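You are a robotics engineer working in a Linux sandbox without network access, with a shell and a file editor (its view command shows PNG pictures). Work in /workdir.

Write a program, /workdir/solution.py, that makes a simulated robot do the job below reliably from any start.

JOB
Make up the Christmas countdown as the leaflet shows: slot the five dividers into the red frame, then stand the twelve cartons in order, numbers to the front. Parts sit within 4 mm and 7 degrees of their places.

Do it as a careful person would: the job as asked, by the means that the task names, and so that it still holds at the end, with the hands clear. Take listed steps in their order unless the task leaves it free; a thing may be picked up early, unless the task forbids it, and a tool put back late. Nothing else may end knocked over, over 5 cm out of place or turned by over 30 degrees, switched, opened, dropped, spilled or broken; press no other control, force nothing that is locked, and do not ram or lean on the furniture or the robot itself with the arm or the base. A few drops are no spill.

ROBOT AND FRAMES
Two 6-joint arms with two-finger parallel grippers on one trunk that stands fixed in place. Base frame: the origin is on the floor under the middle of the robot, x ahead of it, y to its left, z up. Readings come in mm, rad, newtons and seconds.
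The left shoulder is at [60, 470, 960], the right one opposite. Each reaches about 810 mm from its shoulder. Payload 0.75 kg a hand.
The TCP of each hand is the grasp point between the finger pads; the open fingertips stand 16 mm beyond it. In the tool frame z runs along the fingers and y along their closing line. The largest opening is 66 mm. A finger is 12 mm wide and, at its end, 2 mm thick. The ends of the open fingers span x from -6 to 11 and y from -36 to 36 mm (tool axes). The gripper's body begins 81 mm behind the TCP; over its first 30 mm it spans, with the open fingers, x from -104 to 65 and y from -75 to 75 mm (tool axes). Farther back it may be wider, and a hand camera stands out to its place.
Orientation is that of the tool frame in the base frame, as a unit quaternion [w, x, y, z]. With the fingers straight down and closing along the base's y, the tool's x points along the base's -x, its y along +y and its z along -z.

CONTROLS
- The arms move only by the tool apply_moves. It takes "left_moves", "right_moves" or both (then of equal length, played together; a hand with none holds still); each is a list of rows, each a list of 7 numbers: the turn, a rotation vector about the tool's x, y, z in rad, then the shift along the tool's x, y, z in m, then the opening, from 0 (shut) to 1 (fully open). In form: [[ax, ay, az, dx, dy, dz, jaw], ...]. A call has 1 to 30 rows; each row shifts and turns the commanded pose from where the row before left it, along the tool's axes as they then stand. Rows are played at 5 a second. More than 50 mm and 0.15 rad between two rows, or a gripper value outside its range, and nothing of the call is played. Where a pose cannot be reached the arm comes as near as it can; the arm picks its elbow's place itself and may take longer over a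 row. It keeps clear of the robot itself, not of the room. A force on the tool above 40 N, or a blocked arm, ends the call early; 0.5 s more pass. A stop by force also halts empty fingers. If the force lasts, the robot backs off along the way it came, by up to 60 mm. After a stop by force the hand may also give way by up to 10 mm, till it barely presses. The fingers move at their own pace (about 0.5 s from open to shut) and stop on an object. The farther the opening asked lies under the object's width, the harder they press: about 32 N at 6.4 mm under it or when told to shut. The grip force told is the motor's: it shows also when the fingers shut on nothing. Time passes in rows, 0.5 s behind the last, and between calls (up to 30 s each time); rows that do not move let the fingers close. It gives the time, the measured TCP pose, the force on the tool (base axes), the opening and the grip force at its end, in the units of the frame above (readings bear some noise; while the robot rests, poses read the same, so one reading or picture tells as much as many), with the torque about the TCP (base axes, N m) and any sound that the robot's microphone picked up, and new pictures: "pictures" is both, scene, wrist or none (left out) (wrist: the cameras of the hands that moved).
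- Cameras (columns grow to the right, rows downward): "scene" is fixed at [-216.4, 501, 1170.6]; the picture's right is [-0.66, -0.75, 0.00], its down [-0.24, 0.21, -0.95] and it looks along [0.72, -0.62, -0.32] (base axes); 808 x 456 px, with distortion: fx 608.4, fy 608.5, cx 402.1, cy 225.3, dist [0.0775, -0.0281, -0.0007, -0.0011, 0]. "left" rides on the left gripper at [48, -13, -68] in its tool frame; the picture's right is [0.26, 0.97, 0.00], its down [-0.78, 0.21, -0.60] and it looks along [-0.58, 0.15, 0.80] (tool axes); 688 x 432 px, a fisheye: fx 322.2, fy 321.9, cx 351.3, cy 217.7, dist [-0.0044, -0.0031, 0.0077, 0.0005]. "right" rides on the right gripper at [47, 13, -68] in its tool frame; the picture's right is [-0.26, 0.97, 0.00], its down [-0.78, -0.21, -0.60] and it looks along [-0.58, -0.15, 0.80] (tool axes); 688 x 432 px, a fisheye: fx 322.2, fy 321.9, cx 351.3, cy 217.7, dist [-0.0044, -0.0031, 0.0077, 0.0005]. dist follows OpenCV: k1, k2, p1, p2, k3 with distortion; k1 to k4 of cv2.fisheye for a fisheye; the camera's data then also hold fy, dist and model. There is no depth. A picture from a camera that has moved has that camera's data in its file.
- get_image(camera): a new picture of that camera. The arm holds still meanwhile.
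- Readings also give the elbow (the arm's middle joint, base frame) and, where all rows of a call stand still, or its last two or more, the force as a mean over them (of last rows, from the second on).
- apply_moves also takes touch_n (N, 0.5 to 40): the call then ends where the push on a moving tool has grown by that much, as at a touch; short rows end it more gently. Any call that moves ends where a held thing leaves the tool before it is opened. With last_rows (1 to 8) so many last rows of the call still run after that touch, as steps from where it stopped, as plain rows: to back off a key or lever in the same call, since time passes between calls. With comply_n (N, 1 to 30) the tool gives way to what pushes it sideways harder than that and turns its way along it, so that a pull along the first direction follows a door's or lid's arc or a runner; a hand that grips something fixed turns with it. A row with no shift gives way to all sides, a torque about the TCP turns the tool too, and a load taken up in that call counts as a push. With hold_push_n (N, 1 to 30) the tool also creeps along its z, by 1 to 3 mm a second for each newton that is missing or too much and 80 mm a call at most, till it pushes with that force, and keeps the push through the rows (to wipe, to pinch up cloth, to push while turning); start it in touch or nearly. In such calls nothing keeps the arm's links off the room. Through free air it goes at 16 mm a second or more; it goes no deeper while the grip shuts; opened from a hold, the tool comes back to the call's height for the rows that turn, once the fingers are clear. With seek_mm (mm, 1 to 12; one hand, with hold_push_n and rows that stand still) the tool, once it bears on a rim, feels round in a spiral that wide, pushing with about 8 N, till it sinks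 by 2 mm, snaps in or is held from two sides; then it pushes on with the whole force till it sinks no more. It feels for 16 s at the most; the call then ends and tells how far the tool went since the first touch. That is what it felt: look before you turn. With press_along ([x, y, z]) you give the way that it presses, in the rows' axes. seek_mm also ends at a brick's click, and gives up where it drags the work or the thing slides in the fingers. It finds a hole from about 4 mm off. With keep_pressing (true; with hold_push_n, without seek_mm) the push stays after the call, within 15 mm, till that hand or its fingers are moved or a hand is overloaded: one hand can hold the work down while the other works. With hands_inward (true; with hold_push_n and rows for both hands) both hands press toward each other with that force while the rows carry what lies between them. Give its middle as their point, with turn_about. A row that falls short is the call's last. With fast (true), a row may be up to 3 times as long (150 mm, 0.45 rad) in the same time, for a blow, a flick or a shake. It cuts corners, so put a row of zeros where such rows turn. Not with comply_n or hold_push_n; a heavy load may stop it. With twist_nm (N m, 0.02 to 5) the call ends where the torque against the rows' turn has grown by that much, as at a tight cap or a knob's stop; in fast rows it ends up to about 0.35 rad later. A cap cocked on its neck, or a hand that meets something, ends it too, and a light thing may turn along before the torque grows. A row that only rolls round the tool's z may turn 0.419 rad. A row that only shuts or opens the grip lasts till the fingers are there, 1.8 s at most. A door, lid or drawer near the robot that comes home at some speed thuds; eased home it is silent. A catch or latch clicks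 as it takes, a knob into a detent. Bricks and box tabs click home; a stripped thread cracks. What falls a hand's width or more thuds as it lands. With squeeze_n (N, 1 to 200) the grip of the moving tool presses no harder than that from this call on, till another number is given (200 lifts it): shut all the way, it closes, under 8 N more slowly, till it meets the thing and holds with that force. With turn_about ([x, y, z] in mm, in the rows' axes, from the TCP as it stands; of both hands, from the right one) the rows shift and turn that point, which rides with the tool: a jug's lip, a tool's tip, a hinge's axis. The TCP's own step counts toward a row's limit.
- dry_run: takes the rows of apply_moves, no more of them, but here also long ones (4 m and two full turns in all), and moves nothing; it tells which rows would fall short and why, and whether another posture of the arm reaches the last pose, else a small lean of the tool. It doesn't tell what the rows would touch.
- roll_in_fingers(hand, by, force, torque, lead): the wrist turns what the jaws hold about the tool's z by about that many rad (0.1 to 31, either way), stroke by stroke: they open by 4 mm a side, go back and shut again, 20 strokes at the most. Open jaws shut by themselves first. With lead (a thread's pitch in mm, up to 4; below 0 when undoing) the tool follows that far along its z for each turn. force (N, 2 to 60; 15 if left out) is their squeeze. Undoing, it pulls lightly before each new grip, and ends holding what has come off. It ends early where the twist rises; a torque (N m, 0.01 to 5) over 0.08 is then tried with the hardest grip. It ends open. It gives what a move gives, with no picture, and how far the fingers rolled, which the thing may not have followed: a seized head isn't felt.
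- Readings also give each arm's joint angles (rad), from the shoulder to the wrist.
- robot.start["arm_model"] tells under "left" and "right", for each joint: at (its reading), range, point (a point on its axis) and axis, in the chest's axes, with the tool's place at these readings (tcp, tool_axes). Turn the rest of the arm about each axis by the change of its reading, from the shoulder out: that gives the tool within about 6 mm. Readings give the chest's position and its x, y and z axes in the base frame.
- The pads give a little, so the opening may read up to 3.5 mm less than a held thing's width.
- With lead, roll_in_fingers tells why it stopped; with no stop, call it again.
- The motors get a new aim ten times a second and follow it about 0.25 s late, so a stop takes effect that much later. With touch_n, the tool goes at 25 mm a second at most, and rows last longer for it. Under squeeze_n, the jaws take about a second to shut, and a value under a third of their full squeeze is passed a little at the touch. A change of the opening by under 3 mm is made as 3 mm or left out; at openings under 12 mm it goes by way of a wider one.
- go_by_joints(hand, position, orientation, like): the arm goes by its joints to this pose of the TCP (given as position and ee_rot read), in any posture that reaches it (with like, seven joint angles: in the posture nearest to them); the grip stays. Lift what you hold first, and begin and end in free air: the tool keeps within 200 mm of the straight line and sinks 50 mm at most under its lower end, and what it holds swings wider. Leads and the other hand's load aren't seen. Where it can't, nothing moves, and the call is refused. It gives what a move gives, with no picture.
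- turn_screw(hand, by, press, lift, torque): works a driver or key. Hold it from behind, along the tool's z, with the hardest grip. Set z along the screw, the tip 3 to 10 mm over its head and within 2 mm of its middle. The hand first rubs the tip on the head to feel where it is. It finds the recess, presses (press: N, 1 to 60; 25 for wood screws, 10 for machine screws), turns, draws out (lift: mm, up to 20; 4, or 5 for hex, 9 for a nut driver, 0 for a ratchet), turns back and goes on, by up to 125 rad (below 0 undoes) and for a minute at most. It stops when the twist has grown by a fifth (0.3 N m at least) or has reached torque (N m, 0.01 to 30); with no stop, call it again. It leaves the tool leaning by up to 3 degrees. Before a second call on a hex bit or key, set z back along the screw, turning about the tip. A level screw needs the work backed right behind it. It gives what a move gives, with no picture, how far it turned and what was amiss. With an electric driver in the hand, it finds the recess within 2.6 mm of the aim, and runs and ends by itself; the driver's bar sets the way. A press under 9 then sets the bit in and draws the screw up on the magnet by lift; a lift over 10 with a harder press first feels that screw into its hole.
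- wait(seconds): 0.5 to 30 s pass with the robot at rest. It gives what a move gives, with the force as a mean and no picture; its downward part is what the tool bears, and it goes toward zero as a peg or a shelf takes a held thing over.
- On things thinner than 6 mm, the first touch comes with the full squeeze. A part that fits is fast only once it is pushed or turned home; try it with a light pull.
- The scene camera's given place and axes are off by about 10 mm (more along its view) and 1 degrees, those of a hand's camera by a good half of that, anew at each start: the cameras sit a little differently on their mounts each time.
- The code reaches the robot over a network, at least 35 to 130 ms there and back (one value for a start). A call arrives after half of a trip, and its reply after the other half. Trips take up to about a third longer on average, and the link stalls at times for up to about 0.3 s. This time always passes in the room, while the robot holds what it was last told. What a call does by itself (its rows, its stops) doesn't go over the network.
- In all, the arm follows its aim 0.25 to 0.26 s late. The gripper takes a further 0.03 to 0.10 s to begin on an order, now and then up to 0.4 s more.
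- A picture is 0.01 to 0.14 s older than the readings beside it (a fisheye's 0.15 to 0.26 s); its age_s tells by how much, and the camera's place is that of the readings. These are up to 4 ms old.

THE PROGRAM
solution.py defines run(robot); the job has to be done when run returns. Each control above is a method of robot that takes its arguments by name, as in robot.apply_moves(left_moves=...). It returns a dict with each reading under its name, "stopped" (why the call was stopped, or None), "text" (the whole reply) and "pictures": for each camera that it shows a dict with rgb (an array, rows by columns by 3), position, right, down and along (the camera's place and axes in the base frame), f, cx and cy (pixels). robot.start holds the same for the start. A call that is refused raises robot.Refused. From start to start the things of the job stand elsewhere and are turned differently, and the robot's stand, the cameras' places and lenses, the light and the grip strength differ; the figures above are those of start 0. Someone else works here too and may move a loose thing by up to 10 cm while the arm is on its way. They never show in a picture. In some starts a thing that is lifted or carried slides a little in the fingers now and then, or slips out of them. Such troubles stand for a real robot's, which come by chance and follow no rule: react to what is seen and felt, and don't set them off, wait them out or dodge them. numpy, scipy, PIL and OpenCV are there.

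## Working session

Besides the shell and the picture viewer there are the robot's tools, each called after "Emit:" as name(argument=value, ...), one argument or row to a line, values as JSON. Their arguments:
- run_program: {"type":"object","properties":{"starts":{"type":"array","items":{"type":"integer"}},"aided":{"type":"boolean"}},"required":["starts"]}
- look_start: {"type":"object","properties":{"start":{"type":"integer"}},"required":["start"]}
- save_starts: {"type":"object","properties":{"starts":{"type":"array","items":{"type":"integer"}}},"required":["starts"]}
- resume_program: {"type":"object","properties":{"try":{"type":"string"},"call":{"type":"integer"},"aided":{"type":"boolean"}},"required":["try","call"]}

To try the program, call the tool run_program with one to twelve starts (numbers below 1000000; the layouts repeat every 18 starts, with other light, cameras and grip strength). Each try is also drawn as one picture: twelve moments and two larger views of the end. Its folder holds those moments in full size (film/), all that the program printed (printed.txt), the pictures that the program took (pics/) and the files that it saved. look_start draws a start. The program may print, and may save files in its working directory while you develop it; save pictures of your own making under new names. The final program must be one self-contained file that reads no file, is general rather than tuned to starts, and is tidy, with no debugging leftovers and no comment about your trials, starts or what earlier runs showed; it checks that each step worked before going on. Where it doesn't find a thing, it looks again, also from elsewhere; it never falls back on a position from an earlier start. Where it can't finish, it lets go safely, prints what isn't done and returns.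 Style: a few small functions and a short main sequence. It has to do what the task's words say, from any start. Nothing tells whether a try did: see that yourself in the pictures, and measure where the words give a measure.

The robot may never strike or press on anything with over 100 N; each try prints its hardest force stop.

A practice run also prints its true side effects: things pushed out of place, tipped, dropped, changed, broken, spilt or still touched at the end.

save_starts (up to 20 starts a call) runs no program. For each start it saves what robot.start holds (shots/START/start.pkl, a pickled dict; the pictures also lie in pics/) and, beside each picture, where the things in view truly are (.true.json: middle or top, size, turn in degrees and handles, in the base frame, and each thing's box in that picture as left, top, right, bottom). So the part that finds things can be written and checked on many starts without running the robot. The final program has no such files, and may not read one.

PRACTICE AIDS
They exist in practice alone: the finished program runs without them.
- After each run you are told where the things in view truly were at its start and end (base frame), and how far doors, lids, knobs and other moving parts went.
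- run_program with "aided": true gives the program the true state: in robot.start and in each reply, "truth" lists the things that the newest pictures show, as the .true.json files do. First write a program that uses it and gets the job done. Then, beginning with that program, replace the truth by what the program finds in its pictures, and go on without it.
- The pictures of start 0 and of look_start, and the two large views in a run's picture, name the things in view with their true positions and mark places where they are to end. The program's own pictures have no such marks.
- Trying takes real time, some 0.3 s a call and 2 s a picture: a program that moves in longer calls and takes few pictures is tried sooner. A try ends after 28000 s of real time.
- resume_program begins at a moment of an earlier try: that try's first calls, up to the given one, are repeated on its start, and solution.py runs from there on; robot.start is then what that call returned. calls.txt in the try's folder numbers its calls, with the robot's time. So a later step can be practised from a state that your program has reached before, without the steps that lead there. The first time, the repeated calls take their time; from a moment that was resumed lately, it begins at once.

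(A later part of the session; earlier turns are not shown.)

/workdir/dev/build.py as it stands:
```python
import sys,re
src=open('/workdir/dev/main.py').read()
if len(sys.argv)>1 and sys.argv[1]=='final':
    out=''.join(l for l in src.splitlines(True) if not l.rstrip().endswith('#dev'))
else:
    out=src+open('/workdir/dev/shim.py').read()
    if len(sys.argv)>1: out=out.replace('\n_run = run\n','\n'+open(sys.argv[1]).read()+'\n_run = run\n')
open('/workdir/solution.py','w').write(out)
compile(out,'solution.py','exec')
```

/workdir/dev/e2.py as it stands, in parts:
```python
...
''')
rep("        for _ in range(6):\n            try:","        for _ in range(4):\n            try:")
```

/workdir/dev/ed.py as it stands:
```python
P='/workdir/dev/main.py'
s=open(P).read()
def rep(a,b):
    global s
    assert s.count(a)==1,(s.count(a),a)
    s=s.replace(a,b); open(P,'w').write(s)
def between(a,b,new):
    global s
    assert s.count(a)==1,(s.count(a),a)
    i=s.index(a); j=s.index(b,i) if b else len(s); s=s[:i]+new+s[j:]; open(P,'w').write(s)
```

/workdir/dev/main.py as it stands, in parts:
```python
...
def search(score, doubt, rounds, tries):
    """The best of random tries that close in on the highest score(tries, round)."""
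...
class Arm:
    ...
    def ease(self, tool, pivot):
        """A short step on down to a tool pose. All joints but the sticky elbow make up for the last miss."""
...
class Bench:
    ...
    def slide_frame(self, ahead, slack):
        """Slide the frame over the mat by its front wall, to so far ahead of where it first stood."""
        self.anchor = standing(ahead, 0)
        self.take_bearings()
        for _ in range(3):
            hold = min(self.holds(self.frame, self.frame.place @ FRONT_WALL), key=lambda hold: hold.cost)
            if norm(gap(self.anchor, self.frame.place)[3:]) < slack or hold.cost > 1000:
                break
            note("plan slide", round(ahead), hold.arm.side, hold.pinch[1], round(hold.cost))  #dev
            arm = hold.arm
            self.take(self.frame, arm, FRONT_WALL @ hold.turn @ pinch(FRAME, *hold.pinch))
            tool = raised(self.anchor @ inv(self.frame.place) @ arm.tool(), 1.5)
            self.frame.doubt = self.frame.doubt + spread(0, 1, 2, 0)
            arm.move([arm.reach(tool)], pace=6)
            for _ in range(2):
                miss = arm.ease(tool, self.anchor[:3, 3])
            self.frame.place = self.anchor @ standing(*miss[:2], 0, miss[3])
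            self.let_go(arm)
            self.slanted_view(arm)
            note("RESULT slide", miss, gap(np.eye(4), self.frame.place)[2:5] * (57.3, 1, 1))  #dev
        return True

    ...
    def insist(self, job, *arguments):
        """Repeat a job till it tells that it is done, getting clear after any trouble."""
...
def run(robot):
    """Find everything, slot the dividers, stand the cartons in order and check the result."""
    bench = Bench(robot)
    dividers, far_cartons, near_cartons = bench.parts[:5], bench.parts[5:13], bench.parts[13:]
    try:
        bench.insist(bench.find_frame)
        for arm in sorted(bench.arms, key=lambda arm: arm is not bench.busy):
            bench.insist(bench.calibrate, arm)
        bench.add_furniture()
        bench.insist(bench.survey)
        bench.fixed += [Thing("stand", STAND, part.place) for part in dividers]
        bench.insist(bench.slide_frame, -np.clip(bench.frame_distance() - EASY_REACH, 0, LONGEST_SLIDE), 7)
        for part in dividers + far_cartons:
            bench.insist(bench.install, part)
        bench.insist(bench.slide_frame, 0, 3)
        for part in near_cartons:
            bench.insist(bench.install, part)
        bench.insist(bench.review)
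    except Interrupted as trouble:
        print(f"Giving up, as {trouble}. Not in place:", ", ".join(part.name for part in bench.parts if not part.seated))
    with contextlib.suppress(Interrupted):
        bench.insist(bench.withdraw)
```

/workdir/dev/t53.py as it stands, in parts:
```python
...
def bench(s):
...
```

View /workdir/dev/a.png

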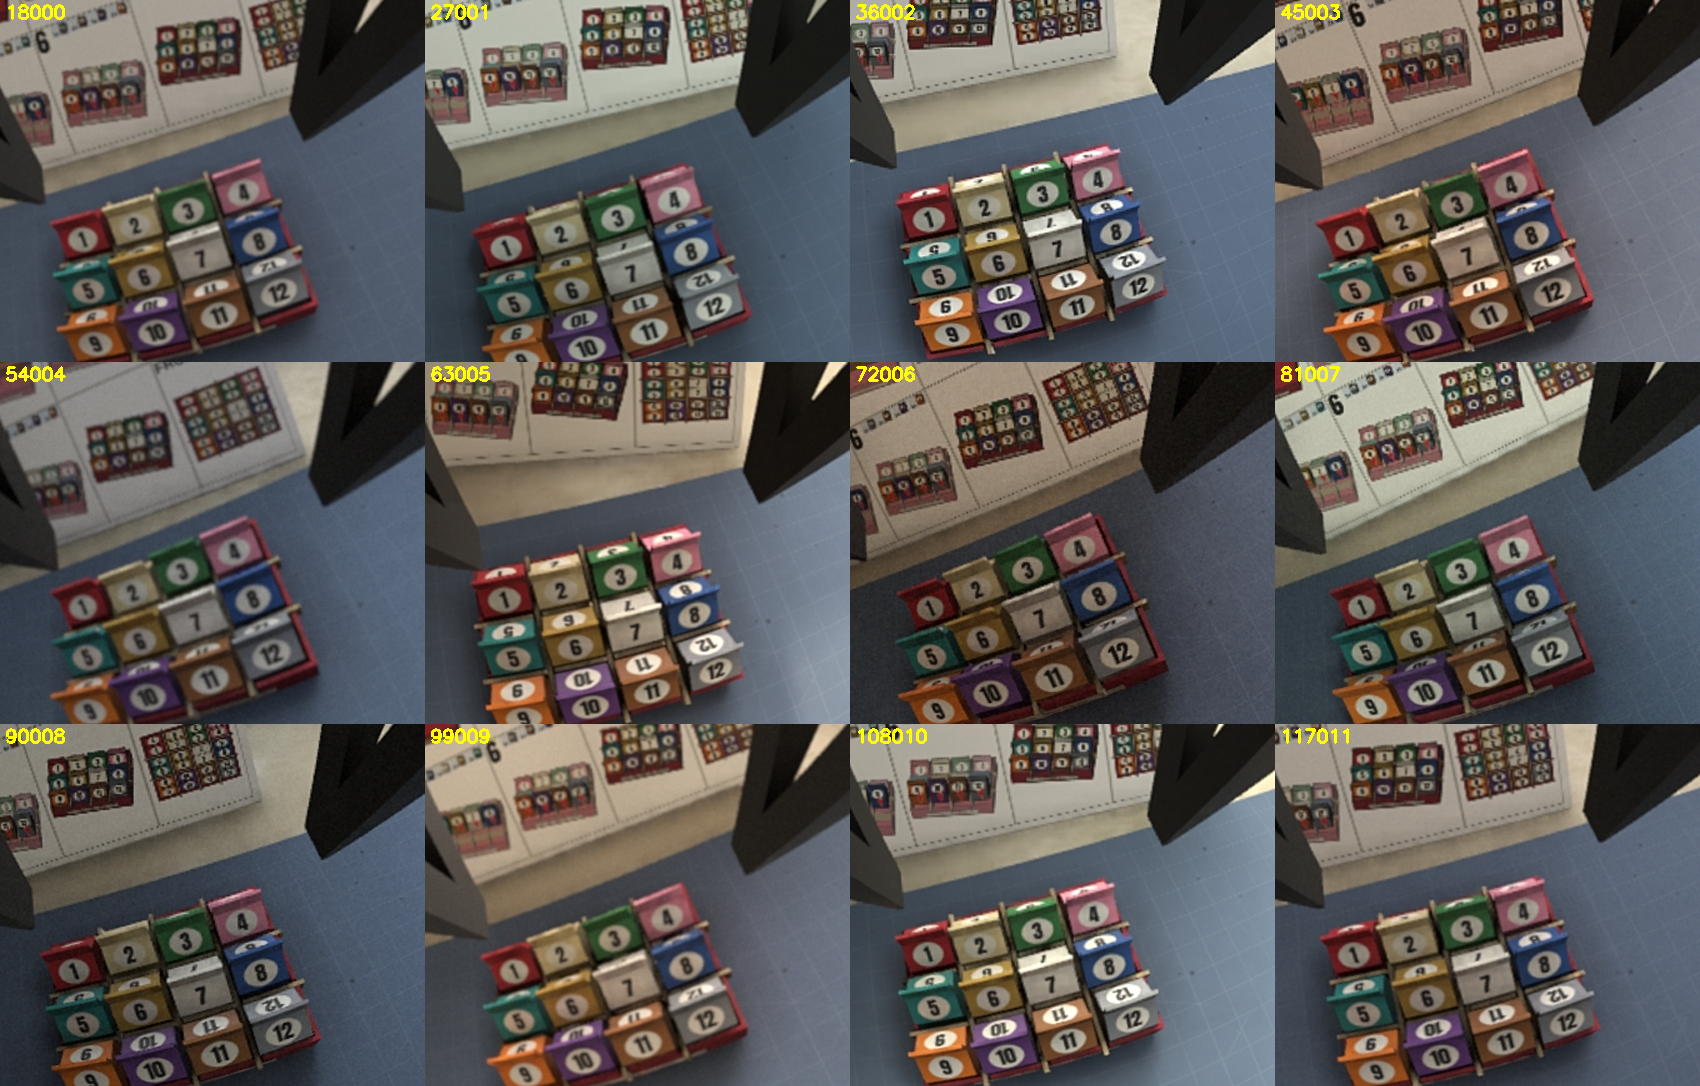

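View /workdir/start0/pics/000_scene.png

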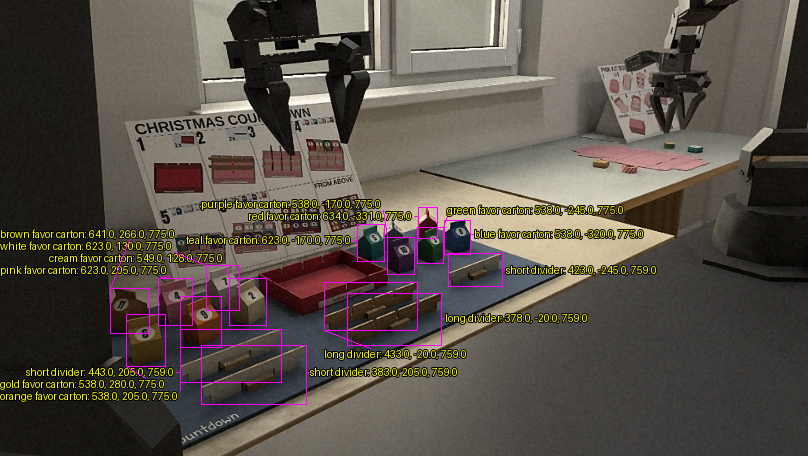

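```bash
cd /workdir/dev && python - <<'E'
import glob,re,numpy as np
num=lambda s:np.array(s.split(),float)
worst=[]
for f in sorted(glob.glob('/workdir/runs/02[23678]_*/notes.txt')):
    fr=[];sl=[];rel={}
    for l in open(f):
        if m:=re.search(r'RESULT (\w+ \w+).* True [\d.]+ [\d.]+ \[([^]]*)\] \[[^]]*\] frame \[([^]]*)\]',l):
            fr.append(num(m[3]))
            if m[1].startswith('carton'): rel[int(m[1].split()[1])]=num(m[2])[:2]
        if m:=re.search(r'RESULT slide \[[^]]*\] \[([^]]*)\]',l): sl.append((len(fr),num(m[1]).round(1)))
    if len(rel)<12: continue
    e=fr[-1]; a=np.radians(e[0])
    dev=[np.linalg.norm(rel[k+1]+e[1:]+a*np.array([-(63-k%4*42),42-k//4*42])) for k in range(12)]
    worst.append(max(dev))
    if max(dev)>3.1: print(f.split('/')[-2],'abs %.1f'%max(dev),'c',np.argmax(dev)+1,'| div',fr[4],'| c8',fr[-5],'| slides',[(n,list(map(float,s))) for n,s in sl if n>5],'| c9..',*fr[-4:])
print(len(worst),np.percentile(worst,[50,75,90,97,100]).round(1))
E
```

```text
022_start305 abs 3.2 c 5 | div [ -1.  -42.1   0.8] | c8 [ -1.2 -42.6   0.9] | slides [(13, [-0.1, -0.5, -0.8])] | c9.. [ 0.1 -1.3 -0.6] [ 0.  -1.3 -0.4] [-0.1 -1.1 -0.5] [ 0.1 -1.1 -0.6]
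023_start402 abs 3.2 c 5 | div [ -0.3 -41.6   1.9] | c8 [ -0.4 -40.5  -0. ] | slides [(13, [0.8, -0.6, -1.2])] | c9.. [ 0.8 -0.5 -0.9] [ 0.8 -0.4 -0.7] [ 0.6 -0.3 -0.7] [ 0.9 -0.6 -0.9]
027_start500 abs 3.4 c 8 | div [  0.9 -39.8  -2.5] | c8 [  0.6 -39.   -1.4] | slides [(13, [0.2, -1.0, 2.0])] | c9.. [ 0.2 -0.6  1.9] [ 0.2 -0.7  1.5] [ 0.1 -0.7  1.9] [ 0.1 -0.8  1.3]
027_start508 abs 4.4 c 8 | div [ -0.9 -43.1   1.3] | c8 [ -1.8 -37.8  -0.3] | slides [(13, [0.5, 2.0, 2.0])] | c9.. [0.5 1.8 2.2] [0.6 1.8 1.9] [0.6 1.6 1.7] [0.4 1.4 1.5]
51 [2.1 2.4 3.  3.3 4.4]
```

```bash
cd /workdir/dev && python - <<'E'
import glob,re,numpy as np
num=lambda s:np.array(s.split(),float)
S=[];N=[]
P=np.array([(42,63),(42,-63),(-42,63),(-42,-63)])
def far(e): return np.linalg.norm(e[1:]+np.radians(e[0])*P[:,::-1]*(-1,1),axis=1).max()
for f in sorted(glob.glob('/workdir/runs/02[23678]_*/notes.txt')):
    fr=[];sl=[]
    for l in open(f):
        if m:=re.search(r'RESULT (\w+ \w+).* True [\d.]+ [\d.]+ \[([^]]*)\] \[[^]]*\] frame \[([^]]*)\]',l): fr.append(num(m[3]))
        if m:=re.search(r'RESULT slide \[([^]]*)\] \[([^]]*)\]',l): sl.append((len(fr),num(m[1]),num(m[2])))
    if len(fr)<17: continue
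    late=[s for s in sl if s[0]>5]
    if late: S.append([(round(float(far(s[2])),1)) for s in late]+[('end',round(float(far(fr[-1])),1))])
    else: N.append((round(float(far(fr[4])),1),round(float(far(fr[12])),1),round(float(far(fr[-1])),1)))
print(sorted(S,key=lambda s:s[0])); print(sorted(N,key=lambda n:n[1]))
E
grep -h -A14 "plan slide 0" ../runs/027_start508/notes.txt ../runs/027_start500/notes.txt | sed -E 's/ +/ /g; s/ sd .*at/ at/' | cut -c1-130
```

```text
[[0.8, ('end', 0.8)], [0.8, ('end', 1.1)], [0.9, ('end', 0.7)], [1.0, ('end', 0.8)], [1.0, ('end', 1.0)], [1.1, ('end', 1.4)], [1.1, ('end', 0.5)], [1.1, ('end', 0.5)], [1.2, ('end', 1.3)], [1.5, ('end', 0.7)], [1.5, ('end', 1.6)], [1.7, ('end', 1.1)], [1.7, ('end', 0.8)], [2.4, ('end', 2.2)], [2.4, ('end', 1.8)], [2.5, ('end', 1.6)], [3.2, ('end', 3.6)], [3.5, 2.7, ('end', 1.7)], [3.5, ('end', 2.6)], [3.7, ('end', 1.9)]]
[(2.6, 0.3, 0.3), (1.9, 0.5, 1.1), (0.3, 0.6, 0.6), (1.4, 0.6, 0.4), (1.4, 0.6, 0.3), (0.5, 0.7, 0.7), (0.9, 0.8, 0.6), (1.0, 0.8, 0.8), (1.6, 0.9, 0.7), (1.8, 1.0, 1.2), (1.7, 1.0, 1.0), (3.0, 1.0, 1.0), (2.7, 1.1, 1.1), (1.9, 1.1, 1.0), (1.5, 1.2, 1.5), (1.8, 1.2, 0.9), (1.0, 1.2, 0.9), (3.9, 1.2, 1.1), (2.3, 1.3, 1.5), (1.1, 1.4, 1.1), (2.0, 1.4, 1.1), (2.1, 1.4, 0.7), (2.7, 1.5, 0.8), (3.0, 1.5, 1.2), (5.0, 1.5, 1.8), (2.2, 1.6, 1.4), (1.7, 1.8, 1.7), (1.6, 1.9, 0.8), (2.4, 2.4, 1.6), (2.0, 2.5, 2.0), (5.4, 2.6, 2.6)]
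[565 938] plan slide 0 left -21 2
[568 951] frame left 1 0.7 [ 0.03 -0.09 0.05] [-0.52 0.54 -0.58] at [ -1.83 -37.8 -0.34]
[570 953] ease 32.8 [ 0.5 -0.1 -1.4 0.2] bias [-1. 0. 0. -0. -3. 1.] fz 3.6 elbow 1.31
[571 954] ease 26.8 [-0.5 0.3 -0.8 0.2] bias [-1. 0. 0. -1. -2. 0.] fz 4.1 elbow 1.31
[572 956] ease 20.8 [-1.3 1. -3. 0. ] bias [-1. 0. 0. -0. -3. 1.] fz 4.8 elbow 1.31
[573 957] ease 20.8 [-1.1 1.4 -3.4 -0. ] bias [-1. -1. 0. -0. -8. 2.] fz 2.5 elbow 1.31
[574 958] ease 20.8 [ 0.9 -0.1 -2.9 0.4] bias [ -2. -2. 0. -1. -13. 3.] fz 2.1 elbow 1.31
[575 959] ease 20.8 [-0.3 0.9 -4.4 0.4] bias [-3. -3. 0. -1. -9. 2.] fz -0.4 elbow 1.32
[576 960] ease 20.8 [-1.7 2. -5. 0.1] bias [-4. -7. 0. 0. -9. 5.] fz 1.7 elbow 1.32
[577 961] ease 20.8 [-1.1 1.1 -5. 0.1] bias [ -5. -10. 0. -0. -15. 6.] fz -0.5 elbow 1.32
[580 966] ease 0.0 [ 3. 1.9 -0.6 0.4] bias [ 5. 1. 0. 1. -9. 3.] fz 2.5 elbow 1.12
[581 967] ease 0.0 [ 2.9 2. -0.8 0.4] bias [ 2. 1. 0. 2. -5. 3.] fz 1.7 elbow 1.12
[585 972] frame left 1 0.7 [ 0.02 -0.06 -0.03] [ 1.05 -0.09 0.09] at [0.44 2.86 2.02]
[587 976] frame left 1 0.67 [ 0.02 -0.09 0.03] [-0. -0.14 0.18] at [0.48 1.99 1.88]
[587 976] RESULT slide [ 2.86 2.02 -0.81 0.44] [0.54 2.01 1.99]
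--
[511 828] plan slide 0 right 21 2
[513 832] frame right 1 0.72 [-0.02 0.08 -0.05] [-0.34 0.18 -0.74] at [ 0.62 -38.98 -1.42]
[515 834] ease 32.8 [-0.1 -0.2 -0.6 -0.2] bias [ 1. 0. 0. 1. -0. 1.] fz 3.9 elbow 1.01
[516 835] ease 26.8 [-0.2 0. -0.1 -0.1] bias [ 1. 0. 0. 1. -0. 1.] fz 4.1 elbow 1.01
[517 836] ease 20.8 [-0.9 -0.6 -2.5 0. ] bias [ 1. 0. 0. 1. -0. 1.] fz 4.3 elbow 1.01
[520 842] ease 0.0 [-0.2 2. -1.3 0.1] bias [-4. -0. 0. 0. 0. 3.] fz 1.7 elbow 0.72
[521 843] ease 0.0 [-0.1 1.9 -1.5 -0. ] bias [-6. -1. 0. -0. 6. 3.] fz 2.2 elbow 0.72
[525 848] frame right 1 0.72 [-0.07 -0.2 0.15] [-0.57 -0.12 0.4 ] at [-0. -0.08 1.95]
[527 852] frame right 1 0.71 [0. 0.06 0.05] [ 0.12 -0.05 0.17] at [ 0.25 -1.02 2.1 ]
[527 852] RESULT slide [-0.08 1.95 -1.45 -0. ] [ 0.23 -1.01 1.99]
[527 852] plan carton 9 (orange) left lean 15 along 0 cost 0 (0 + 0) direct 0 to [-42. 63. 3.] twist 0
[530 865] frame left 1 0.6 [0.01 0.03 0.03] [0.56 0.1 0.49] at [ 0.23 -1.01 1.99]
[530 865] see carton 9 (orange) 0.66 [-0.04 -0.04 -0.14] [ 0.74 -0.57 -0.53]
[532 867] ease 60.0 [-1. 1. -3.4 -0.1] bias [-1. -0. 0. -0. -2. 0.] fz 2.9 elbow 1.10
[533 869] ease 54.0 [-1. -0.6 -5.4 -0.1] bias [-1. -2. 0. -1. -5. 0.] fz 1.2 elbow 1.11
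```

```bash
cd /workdir/dev && cat > e21.py <<'E'
from ed import *
rep('''            for _ in range(2):
                miss = arm.ease(tool, self.anchor[:3, 3])
''','''            for _ in range(6):
                miss = arm.ease(tool, self.anchor[:3, 3])
                if abs(miss[:2]).max() < .8:
                    break
''')
rep('bench.insist(bench.slide_frame, 0, 3)','bench.insist(bench.slide_frame, 0, 1.8)')
E
python e21.py && cd .. && python dev/build.py && sed -n '/    def slide_frame(self/,/    def pick/p' dev/main.py | cut -c1-130; python -c "print([(s,s%18) for s in (702,706,708,709,716,719,720,724,726,727,734,737)])"
```

```text
    def slide_frame(self, ahead, slack):
        """Slide the frame over the mat by its front wall, to so far ahead of where it first stood."""
        self.anchor = standing(ahead, 0)
        self.take_bearings()
        for _ in range(3):
            hold = min(self.holds(self.frame, self.frame.place @ FRONT_WALL), key=lambda hold: hold.cost)
            if norm(gap(self.anchor, self.frame.place)[3:]) < slack or hold.cost > 1000:
                break
            note("plan slide", round(ahead), hold.arm.side, hold.pinch[1], round(hold.cost))  #dev
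            arm = hold.arm
            self.take(self.frame, arm, FRONT_WALL @ hold.turn @ pinch(FRAME, *hold.pinch))
            tool = raised(self.anchor @ inv(self.frame.place) @ arm.tool(), 1.5)
            self.frame.doubt = self.frame.doubt + spread(0, 1, 2, 0)
            arm.move([arm.reach(tool)], pace=6)
            for _ in range(6):
                miss = arm.ease(tool, self.anchor[:3, 3])
                if abs(miss[:2]).max() < .8:
                    break
            self.frame.place = self.anchor @ standing(*miss[:2], 0, miss[3])
            self.let_go(arm)
            self.slanted_view(arm)
            note("RESULT slide", miss, gap(np.eye(4), self.frame.place)[2:5] * (57.3, 1, 1))  #dev
        return True

    def pick(self, thing, hold):
[(702, 0), (706, 4), (708, 6), (709, 7), (716, 14), (719, 17), (720, 0), (724, 4), (726, 6), (727, 7), (734, 14), (737, 17)]
```

Emit:
run_program(
  starts=[702,706,708,709,716,719,724,117011],
)

```text
start 702: the program ran to its end; ended at 1052 s after 626 calls; force stops 0; side effects: none; picture: runs/030_start702/film.png
truly, at the start (base frame, mm): long divider middle [433.0, -20.0, 759.0], turned -90.0 degrees; long divider middle [378.0, -20.0, 759.0], turned -90.0 degrees; short divider middle [443.0, 205.0, 759.0], turned -90.0 degrees; short divider middle [383.0, 205.0, 759.0], turned -90.0 degrees; short divider middle [423.0, -245.0, 759.0], turned -90.0 degrees; red favor carton middle [634.0, -331.0, 775.0], turned 142.0 degrees; cream favor carton middle [549.0, 128.0, 775.0], turned -71.0 degrees; green favor carton middle [538.0, -245.0, 775.0], turned -78.0 degrees; pink favor carton middle [623.0, 205.0, 775.0], turned -94.0 degrees; teal favor carton middle [623.0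, -170.0, 775.0], turned -81.0 degrees; gold favor carton middle [538.0, 280.0, 775.0], turned -104.0 degrees; white favor carton middle [623.0, 130.0, 775.0], turned -85.0 degrees; blue favor carton middle [538.0, -320.0, 775.0], turned -98.0 degrees; orange favor carton middle [538.0, 205.0, 775.0], turned -78.0 degrees; purple favor carton middle [538.0, -170.0, 775.0], turned -94.0 degrees; brown favor carton middle [641.0, 266.0, 775.0], turned 25.0 degrees
truly, at the end (base frame, mm): long divider middle [583.0, -21.0, 762.0], turned -91.0 degrees; long divider middle [541.0, -21.0, 762.0], turned -90.0 degrees; short divider middle [562.0, -21.0, 762.0], turned 0.0 degrees; short divider middle [562.0, 21.0, 762.0], turned 0.0 degrees; short divider middle [562.0, -63.0, 762.0], turned 0.0 degrees; red favor carton middle [604.0, 42.0, 778.0], turned -91.0 degrees; cream favor carton middle [604.0, 1.0, 778.0], turned -91.0 degrees; green favor carton middle [604.0, -42.0, 778.0], turned -91.0 degrees; pink favor carton middle [604.0, -83.0, 778.0], turned -90.0 degrees; teal favor carton middle [562.0, 42.0, 778.0], turned -91.0 degrees; gold favor carton middle [564.0, 1.0, 778.0], turned -91.0 degrees; white favor carton middle [562.0, -41.0, 778.0], turned -90.0 degrees; blue favor carton middle [562.0, -82.0, 778.0], turned 90.0 degrees; orange favor carton middle [522.0, 43.0, 778.0], turned -91.0 degrees; purple favor carton middle [522.0, 1.0, 778.0], turned -90.0 degrees; brown favor carton middle [522.0, -42.0, 778.0], turned -91.0 degrees
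real 1455 cpu 63 calls 626 sim 1052.5

start 706: the program ran to its end; ended at 1164 s after 704 calls; force stops 0; side effects: none; picture: runs/030_start706/film.png
truly, at the start (base frame, mm): long divider middle [433.0, 80.0, 759.0], turned -90.0 degrees; long divider middle [378.0, 80.0, 759.0], turned -90.0 degrees; short divider middle [443.0, 305.0, 759.0], turned -90.0 degrees; short divider middle [383.0, 305.0, 759.0], turned -90.0 degrees; short divider middle [423.0, -145.0, 759.0], turned -90.0 degrees; red favor carton middle [623.0, -220.0, 775.0], turned -85.0 degrees; cream favor carton middle [538.0, 230.0, 775.0], turned -98.0 degrees; green favor carton middle [538.0, -145.0, 775.0], turned -78.0 degrees; pink favor carton middle [623.0, 305.0, 775.0], turned -94.0 degrees; teal favor carton middle [610.0, -65.0, 775.0], turned 112.0 degrees; gold favor carton middle [548.0, 374.0, 775.0], turned 0.0 degrees; white favor carton middle [623.0, 230.0, 775.0], turned -85.0 degrees; blue favor carton middle [538.0, -220.0, 775.0], turned -98.0 degrees; orange favor carton middle [538.0, 305.0, 775.0], turned -78.0 degrees; purple favor carton middle [538.0, -70.0, 775.0], turned -94.0 degrees; brown favor carton middle [623.0, 380.0, 775.0], turned -81.0 degrees
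truly, at the end (base frame, mm): long divider middle [584.0, 80.0, 762.0], turned -90.0 degrees; long divider middle [542.0, 80.0, 762.0], turned -90.0 degrees; short divider middle [563.0, 123.0, 762.0], turned 0.0 degrees; short divider middle [563.0, 81.0, 762.0], turned 0.0 degrees; short divider middle [564.0, 38.0, 762.0], turned 0.0 degrees; red favor carton middle [604.0, 145.0, 778.0], turned -90.0 degrees; cream favor carton middle [605.0, 102.0, 778.0], turned -90.0 degrees; green favor carton middle [607.0, 61.0, 778.0], turned -90.0 degrees; pink favor carton middle [605.0, 18.0, 778.0], turned -90.0 degrees; teal favor carton middle [562.0, 143.0, 778.0], turned 90.0 degrees; gold favor carton middle [562.0, 102.0, 778.0], turned -89.0 degrees; white favor carton middle [563.0, 60.0, 778.0], turned -90.0 degrees; blue favor carton middle [564.0, 18.0, 778.0], turned -90.0 degrees; orange favor carton middle [520.0, 142.0, 778.0], turned -90.0 degrees; purple favor carton middle [522.0, 102.0, 778.0], turned -90.0 degrees; brown favor carton middle [520.0, 58.0, 778.0], turned -90.0 degrees
real 1620 cpu 68 calls 704 sim 1164.3

start 708: the program ran to its end; ended at 1038 s after 639 calls; force stops 0; side effects: none; picture: runs/030_start708/film.png
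truly, at the start (base frame, mm): long divider middle [433.0, 80.0, 759.0], turned -90.0 degrees; long divider middle [378.0, 80.0, 759.0], turned -90.0 degrees; short divider middle [443.0, 305.0, 759.0], turned -90.0 degrees; short divider middle [383.0, 305.0, 759.0], turned -90.0 degrees; short divider middle [423.0, -145.0, 759.0], turned -90.0 degrees; red favor carton middle [610.0, -204.0, 775.0], turned -13.0 degrees; cream favor carton middle [538.0, 230.0, 775.0], turned -98.0 degrees; green favor carton middle [557.0, -141.0, 775.0], turned 49.0 degrees; pink favor carton middle [623.0, 305.0, 775.0], turned -94.0 degrees; teal favor carton middle [623.0, -70.0, 775.0], turned -81.0 degrees; gold favor carton middle [548.0, 375.0, 775.0], turned 127.0 degrees; white favor carton middle [623.0, 230.0, 775.0], turned -85.0 degrees; blue favor carton middle [538.0, -220.0, 775.0], turned -98.0 degrees; orange favor carton middle [538.0, 305.0, 775.0], turned -78.0 degrees; purple favor carton middle [539.0, -51.0, 775.0], turned -80.0 degrees; brown favor carton middle [623.0, 380.0, 775.0], turned -81.0 degrees
truly, at the end (base frame, mm): long divider middle [585.0, 82.0, 762.0], turned -90.0 degrees; long divider middle [543.0, 81.0, 762.0], turned -90.0 degrees; short divider middle [564.0, 123.0, 762.0], turned 0.0 degrees; short divider middle [564.0, 81.0, 762.0], turned 0.0 degrees; short divider middle [564.0, 39.0, 762.0], turned 0.0 degrees; red favor carton middle [605.0, 145.0, 778.0], turned 90.0 degrees; cream favor carton middle [606.0, 103.0, 778.0], turned -89.0 degrees; green favor carton middle [605.0, 62.0, 778.0], turned 91.0 degrees; pink favor carton middle [605.0, 20.0, 778.0], turned -90.0 degrees; teal favor carton middle [562.0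, 145.0, 778.0], turned -89.0 degrees; gold favor carton middle [563.0, 104.0, 778.0], turned 90.0 degrees; white favor carton middle [564.0, 62.0, 778.0], turned -90.0 degrees; blue favor carton middle [564.0, 17.0, 778.0], turned -90.0 degrees; orange favor carton middle [520.0, 143.0, 778.0], turned -90.0 degrees; purple favor carton middle [521.0, 101.0, 778.0], turned -89.0 degrees; brown favor carton middle [522.0, 59.0, 778.0], turned -89.0 degrees
real 1455 cpu 62 calls 639 sim 1038.0

start 709: the program ran to its end; ended at 1172 s after 699 calls; force stops 0; side effects: none; picture: runs/030_start709/film.png
truly, at the start (base frame, mm): long divider middle [433.0, 80.0, 759.0], turned -90.0 degrees; long divider middle [378.0, 80.0, 759.0], turned -90.0 degrees; short divider middle [443.0, 305.0, 759.0], turned -90.0 degrees; short divider middle [383.0, 305.0, 759.0], turned -90.0 degrees; short divider middle [423.0, -145.0, 759.0], turned -90.0 degrees; red favor carton middle [623.0, -220.0, 775.0], turned -85.0 degrees; cream favor carton middle [538.0, 230.0, 775.0], turned -98.0 degrees; green favor carton middle [538.0, -145.0, 775.0], turned -78.0 degrees; pink favor carton middle [611.0, 300.0, 775.0], turned -149.0 degrees; teal favor carton middle [623.0, -70.0, 775.0], turned -81.0 degrees; gold favor carton middle [553.0, 393.0, 775.0], turned 89.0 degrees; white favor carton middle [623.0, 230.0, 775.0], turned -85.0 degrees; blue favor carton middle [538.0, -220.0, 775.0], turned -98.0 degrees; orange favor carton middle [541.0, 291.0, 775.0], turned 24.0 degrees; purple favor carton middle [542.0, -51.0, 775.0], turned 67.0 degrees; brown favor carton middle [623.0, 380.0, 775.0], turned -81.0 degrees
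truly, at the end (base frame, mm): long divider middle [585.0, 81.0, 762.0], turned -89.0 degrees; long divider middle [544.0, 81.0, 762.0], turned -89.0 degrees; short divider middle [565.0, 81.0, 762.0], turned 1.0 degrees; short divider middle [564.0, 123.0, 762.0], turned 1.0 degrees; short divider middle [565.0, 39.0, 762.0], turned 1.0 degrees; red favor carton middle [605.0, 145.0, 778.0], turned -89.0 degrees; cream favor carton middle [605.0, 103.0, 778.0], turned -89.0 degrees; green favor carton middle [607.0, 60.0, 778.0], turned -88.0 degrees; pink favor carton middle [606.0, 19.0, 778.0], turned 91.0 degrees; teal favor carton middle [564.0, 145.0, 778.0], turned -89.0 degrees; gold favor carton middle [564.0, 103.0, 778.0], turned 91.0 degrees; white favor carton middle [565.0, 61.0, 778.0], turned -89.0 degrees; blue favor carton middle [565.0, 19.0, 778.0], turned -89.0 degrees; orange favor carton middle [521.0, 143.0, 778.0], turned 91.0 degrees; purple favor carton middle [521.0, 101.0, 778.0], turned 91.0 degrees; brown favor carton middle [522.0, 59.0, 778.0], turned -90.0 degrees
real 1646 cpu 71 calls 699 sim 1171.7

start 716: the program ran to its end; ended at 1072 s after 664 calls; force stops 0; side effects: none; picture: runs/030_start716/film.png
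truly, at the start (base frame, mm): long divider middle [433.0, 30.0, 759.0], turned -90.0 degrees; long divider middle [378.0, 30.0, 759.0], turned -90.0 degrees; short divider middle [443.0, 255.0, 759.0], turned -90.0 degrees; short divider middle [383.0, 255.0, 759.0], turned -90.0 degrees; short divider middle [423.0, -195.0, 759.0], turned -90.0 degrees; red favor carton middle [623.0, -270.0, 775.0], turned -85.0 degrees; cream favor carton middle [538.0, 180.0, 775.0], turned -98.0 degrees; green favor carton middle [538.0, -195.0, 775.0], turned -78.0 degrees; pink favor carton middle [623.0, 255.0, 775.0], turned -94.0 degrees; teal favor carton middle [623.0, -120.0, 775.0], turned -81.0 degrees; gold favor carton middle [538.0, 330.0, 775.0], turned -104.0 degrees; white favor carton middle [623.0, 180.0, 775.0], turned -85.0 degrees; blue favor carton middle [538.0, -270.0, 775.0], turned -98.0 degrees; orange favor carton middle [546.0, 241.0, 775.0], turned -121.0 degrees; purple favor carton middle [538.0, -120.0, 775.0], turned -94.0 degrees; brown favor carton middle [623.0, 330.0, 775.0], turned -81.0 degrees
truly, at the end (base frame, mm): long divider middle [584.0, 30.0, 762.0], turned -90.0 degrees; long divider middle [542.0, 30.0, 762.0], turned -90.0 degrees; short divider middle [563.0, 72.0, 762.0], turned 0.0 degrees; short divider middle [563.0, 30.0, 762.0], turned 0.0 degrees; short divider middle [563.0, -12.0, 762.0], turned 0.0 degrees; red favor carton middle [605.0, 93.0, 778.0], turned -90.0 degrees; cream favor carton middle [606.0, 50.0, 778.0], turned -90.0 degrees; green favor carton middle [606.0, 10.0, 778.0], turned -90.0 degrees; pink favor carton middle [604.0, -31.0, 778.0], turned -89.0 degrees; teal favor carton middle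 [564.0, 93.0, 778.0], turned -89.0 degrees; gold favor carton middle [564.0, 52.0, 778.0], turned -90.0 degrees; white favor carton middle [564.0, 9.0, 778.0], turned -91.0 degrees; blue favor carton middle [563.0, -32.0, 778.0], turned -89.0 degrees; orange favor carton middle [521.0, 93.0, 778.0], turned 90.0 degrees; purple favor carton middle [520.0, 51.0, 778.0], turned -90.0 degrees; brown favor carton middle [520.0, 9.0, 778.0], turned -90.0 degrees
real 1461 cpu 64 calls 664 sim 1071.9

start 719: the program ran to its end; ended at 1093 s after 669 calls; force stops 0; side effects: none; picture: runs/030_start719/film.png
truly, at the start (base frame, mm): long divider middle [433.0, 30.0, 759.0], turned -90.0 degrees; long divider middle [378.0, 30.0, 759.0], turned -90.0 degrees; short divider middle [443.0, 255.0, 759.0], turned -90.0 degrees; short divider middle [383.0, 255.0, 759.0], turned -90.0 degrees; short divider middle [423.0, -195.0, 759.0], turned -90.0 degrees; red favor carton middle [623.0, -270.0, 775.0], turned -85.0 degrees; cream favor carton middle [518.0, 167.0, 775.0], turned -172.0 degrees; green favor carton middle [538.0, -195.0, 775.0], turned -78.0 degrees; pink favor carton middle [623.0, 255.0, 775.0], turned -94.0 degrees; teal favor carton middle [610.0, -113.0, 775.0], turned 64.0 degrees; gold favor carton middle [538.0, 330.0, 775.0], turned -104.0 degrees; white favor carton middle [623.0, 180.0, 775.0], turned -85.0 degrees; blue favor carton middle [538.0, -270.0, 775.0], turned -98.0 degrees; orange favor carton middle [538.0, 255.0, 775.0], turned -78.0 degrees; purple favor carton middle [538.0, -120.0, 775.0], turned -94.0 degrees; brown favor carton middle [623.0, 330.0, 775.0], turned -81.0 degrees
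truly, at the end (base frame, mm): long divider middle [584.0, 30.0, 762.0], turned -90.0 degrees; long divider middle [542.0, 30.0, 762.0], turned -90.0 degrees; short divider middle [563.0, 72.0, 762.0], turned 0.0 degrees; short divider middle [563.0, 30.0, 762.0], turned 0.0 degrees; short divider middle [563.0, -12.0, 762.0], turned 0.0 degrees; red favor carton middle [606.0, 91.0, 778.0], turned -90.0 degrees; cream favor carton middle [604.0, 49.0, 778.0], turned 90.0 degrees; green favor carton middle [604.0, 8.0, 778.0], turned -90.0 degrees; pink favor carton middle [605.0, -33.0, 778.0], turned -91.0 degrees; teal favor carton middle [564.0, 92.0, 778.0], turned 90.0 degrees; gold favor carton middle [564.0, 50.0, 778.0], turned -90.0 degrees; white favor carton middle [562.0, 9.0, 778.0], turned -90.0 degrees; blue favor carton middle [564.0, -32.0, 778.0], turned -90.0 degrees; orange favor carton middle [521.0, 93.0, 778.0], turned -90.0 degrees; purple favor carton middle [520.0, 50.0, 778.0], turned -90.0 degrees; brown favor carton middle [520.0, 9.0, 778.0], turned -90.0 degrees
real 1507 cpu 65 calls 669 sim 1092.7

start 724: the program ran to its end; ended at 1104 s after 692 calls; force stops 0; side effects: none; picture: runs/030_start724/film.png
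truly, at the start (base frame, mm): long divider middle [433.0, 80.0, 759.0], turned -90.0 degrees; long divider middle [378.0, 80.0, 759.0], turned -90.0 degrees; short divider middle [443.0, 305.0, 759.0], turned -90.0 degrees; short divider middle [383.0, 305.0, 759.0], turned -90.0 degrees; short divider middle [423.0, -145.0, 759.0], turned -90.0 degrees; red favor carton middle [623.0, -220.0, 775.0], turned -85.0 degrees; cream favor carton middle [538.0, 230.0, 775.0], turned -98.0 degrees; green favor carton middle [538.0, -145.0, 775.0], turned -78.0 degrees; pink favor carton middle [623.0, 305.0, 775.0], turned -94.0 degrees; teal favor carton middle [610.0, -65.0, 775.0], turned 112.0 degrees; gold favor carton middle [548.0, 374.0, 775.0], turned 0.0 degrees; white favor carton middle [623.0, 230.0, 775.0], turned -85.0 degrees; blue favor carton middle [538.0, -220.0, 775.0], turned -98.0 degrees; orange favor carton middle [538.0, 305.0, 775.0], turned -78.0 degrees; purple favor carton middle [538.0, -70.0, 775.0], turned -94.0 degrees; brown favor carton middle [623.0, 380.0, 775.0], turned -81.0 degrees
truly, at the end (base frame, mm): long divider middle [584.0, 80.0, 762.0], turned -90.0 degrees; long divider middle [543.0, 79.0, 762.0], turned -90.0 degrees; short divider middle [563.0, 121.0, 762.0], turned 0.0 degrees; short divider middle [563.0, 79.0, 762.0], turned 0.0 degrees; short divider middle [564.0, 38.0, 762.0], turned 0.0 degrees; red favor carton middle [606.0, 141.0, 778.0], turned -90.0 degrees; cream favor carton middle [605.0, 99.0, 778.0], turned -90.0 degrees; green favor carton middle [607.0, 57.0, 778.0], turned -90.0 degrees; pink favor carton middle [607.0, 16.0, 778.0], turned -90.0 degrees; teal favor carton middle [563.0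, 141.0, 778.0], turned 91.0 degrees; gold favor carton middle [562.0, 101.0, 778.0], turned -90.0 degrees; white favor carton middle [563.0, 57.0, 778.0], turned -90.0 degrees; blue favor carton middle [562.0, 16.0, 778.0], turned -90.0 degrees; orange favor carton middle [523.0, 142.0, 778.0], turned -90.0 degrees; purple favor carton middle [520.0, 101.0, 778.0], turned -90.0 degrees; brown favor carton middle [522.0, 58.0, 778.0], turned -90.0 degrees
real 1558 cpu 73 calls 692 sim 1104.3

start 117011: the program ran to its end; ended at 994 s after 604 calls; force stops 0; side effects: none; picture: runs/030_start117011/film.png
truly, at the start (base frame, mm): long divider middle [333.0, -20.0, 759.0], turned -90.0 degrees; long divider middle [278.0, -20.0, 759.0], turned -90.0 degrees; short divider middle [343.0, 205.0, 759.0], turned -90.0 degrees; short divider middle [283.0, 205.0, 759.0], turned -90.0 degrees; short divider middle [323.0, -245.0, 759.0], turned -90.0 degrees; red favor carton middle [543.0, -305.0, 775.0], turned 64.0 degrees; cream favor carton middle [438.0, 130.0, 775.0], turned -98.0 degrees; green favor carton middle [438.0, -245.0, 775.0], turned -78.0 degrees; pink favor carton middle [523.0, 205.0, 775.0], turned -94.0 degrees; teal favor carton middle [538.0, -171.0, 775.0], turned 17.0 degrees; gold favor carton middle [438.0, 280.0, 775.0], turned -104.0 degrees; white favor carton middle [540.0, 145.0, 775.0], turned 104.0 degrees; blue favor carton middle [447.0, -314.0, 775.0], turned -44.0 degrees; orange favor carton middle [438.0, 205.0, 775.0], turned -78.0 degrees; purple favor carton middle [447.0, -180.0, 775.0], turned 13.0 degrees; brown favor carton middle [523.0, 280.0, 775.0], turned -81.0 degrees
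truly, at the end (base frame, mm): long divider middle [484.0, -20.0, 762.0], turned -90.0 degrees; long divider middle [442.0, -20.0, 762.0], turned -90.0 degrees; short divider middle [463.0, -20.0, 762.0], turned 0.0 degrees; short divider middle [464.0, 22.0, 762.0], turned 180.0 degrees; short divider middle [463.0, -62.0, 762.0], turned 0.0 degrees; red favor carton middle [504.0, 42.0, 778.0], turned 90.0 degrees; cream favor carton middle [504.0, 0.0, 778.0], turned -90.0 degrees; green favor carton middle [504.0, -40.0, 778.0], turned 90.0 degrees; pink favor carton middle [505.0, -83.0, 778.0], turned -90.0 degrees; teal favor carton middle [462.0, 42.0, 778.0], turned 90.0 degrees; gold favor carton middle [462.0, 1.0, 778.0], turned -90.0 degrees; white favor carton middle [462.0, -41.0, 778.0], turned 90.0 degrees; blue favor carton middle [462.0, -82.0, 778.0], turned 90.0 degrees; orange favor carton middle [420.0, 43.0, 778.0], turned -90.0 degrees; purple favor carton middle [420.0, 0.0, 778.0], turned 90.0 degrees; brown favor carton middle [421.0, -41.0, 778.0], turned -90.0 degrees
real 1422 cpu 60 calls 604 sim 994.2
```

```bash
cd /workdir && for d in runs/030_*; do echo "== $d"; grep -E "RESULT slide|TROUBLE|STOPPED|RESULT carton 12" $d/notes.txt | sed -E 's/ +/ /g' | cut -c1-110; done; python dev/build.py final && cp solution.py dev/final_2.py && diff dev/final_1.py solution.py; grep -cE "note\(|keep\(|record\(|DEV|#dev|open\(|pickle|truth" solution.py
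```

```text
== runs/030_start117011
[593 967] RESULT carton 12 (grey) True 0.55 0.57 [-1.3 -0.3 -0.2] [ 0.1 -0.1 0.1] frame [-0.1 0.5 0. ]
== runs/030_start702
[85 181] RESULT slide [-0.38 -0.37 -1.66 -0.2 ] [ -0.36 -39.89 -0.02]
[512 858] RESULT slide [-0.41 -0.71 -1.15 -0.16] [-0.35 -1.38 -0.88]
[615 1026] RESULT carton 12 (grey) True 0.56 0.58 [1.6 1. 0. ] [-0.3 0.4 0.2] frame [-0.5 -1.2 -1.1]
== runs/030_start706
[85 182] RESULT slide [-0.12 0.56 -1.01 -0.11] [ 0.11 -39.14 0.85]
[560 927] RESULT slide [ 1.74 1.23 -0.44 0.26] [0.37 0.92 1.12]
[693 1136] RESULT carton 12 (grey) True 0.51 0.28 [-1.4 -0.5 -0.5] [0.5 0.5 0.4] frame [0.1 0. 0.9]
== runs/030_start708
[88 180] RESULT slide [-0.29 -0.09 -0.56 -0.32] [ -0.35 -39.28 -0.17]
[527 861] RESULT slide [ 0.97 1.36 -1.36 0.13] [0.14 1.22 1.21]
[628 1010] RESULT carton 12 (grey) True 0.49 0.28 [-1.1 -0.6 -0.5] [ 0.4 0.1 -0.1] frame [0.3 0.9 1.2]
== runs/030_start709
[88 185] RESULT slide [-1.05 -0.7 -0.38 -0.23] [ -0.2 -39.9 -0.6]
[553 926] RESULT slide [-0.13 0.63 -1.19 0.35] [0.73 1. 1.06]
[688 1144] RESULT carton 12 (grey) True 0.49 0.49 [-1.7 -0.6 -0.6] [0.4 0.2 0.3] frame [0.7 1.2 0.8]
== runs/030_start716
[85 176] RESULT slide [ 0.06 -0.55 0.57 0.06] [ 0.2 -39.64 -0.21]
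[547 871] RESULT slide [-0.32 0.29 -1.26 0.16] [0.25 0.71 0.26]
[653 1045] RESULT carton 12 (grey) True 0.51 0.5 [ 0.4 0.6 -0.1] [-0.4 0.2 0.4] frame [0.2 0. 0.1]
== runs/030_start719
[84 176] RESULT slide [-0.31 -0.08 -1.14 -0.15] [ 0.24 -38.9 0.23]
[549 899] RESULT slide [ 0.5 0.06 -0.66 -0.43] [-0.07 0.4 -0.22]
[658 1066] RESULT carton 12 (grey) True 0.54 0.55 [-1.3 -0. -0.7] [-0. 0.1 -0.1] frame [-0. -0.4 -0.1]
== runs/030_start724
[89 182] RESULT slide [-0.31 -0.01 -0.16 -0.24] [ 0.16 -38.79 0.56]
[544 873] RESULT slide [-0.62 -0.36 0.05 0.08] [-0.03 -1.71 0.15]
[681 1077] RESULT carton 12 (grey) True 0.4 0.44 [-0.5 1.1 -0.4] [-0.1 0.2 -0.4] frame [ 0.4 0.1 -0.7]
1066c1066
<             for _ in range(2):
---
>             for _ in range(6):
1067a1068,1069
>                 if abs(miss[:2]).max() < .8:
>                     break
1232c1234
<         bench.insist(bench.slide_frame, 0, 3)
---
>         bench.insist(bench.slide_frame, 0, 1.8)
0
```

```bash
cd /workdir && python dev/build.py && sed -i 's/bench.insist(bench.slide_frame, 0, 1.8)/bench.insist(bench.slide_frame, 0, .05)/' solution.py && grep -n "slide_frame, 0" solution.py; python -c "print([(s,s%18) for s in (740,741,748,739,747,753)])"
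```

```text
1257:        bench.insist(bench.slide_frame, 0, .05)
[(740, 2), (741, 3), (748, 10), (739, 1), (747, 9), (753, 15)]
```

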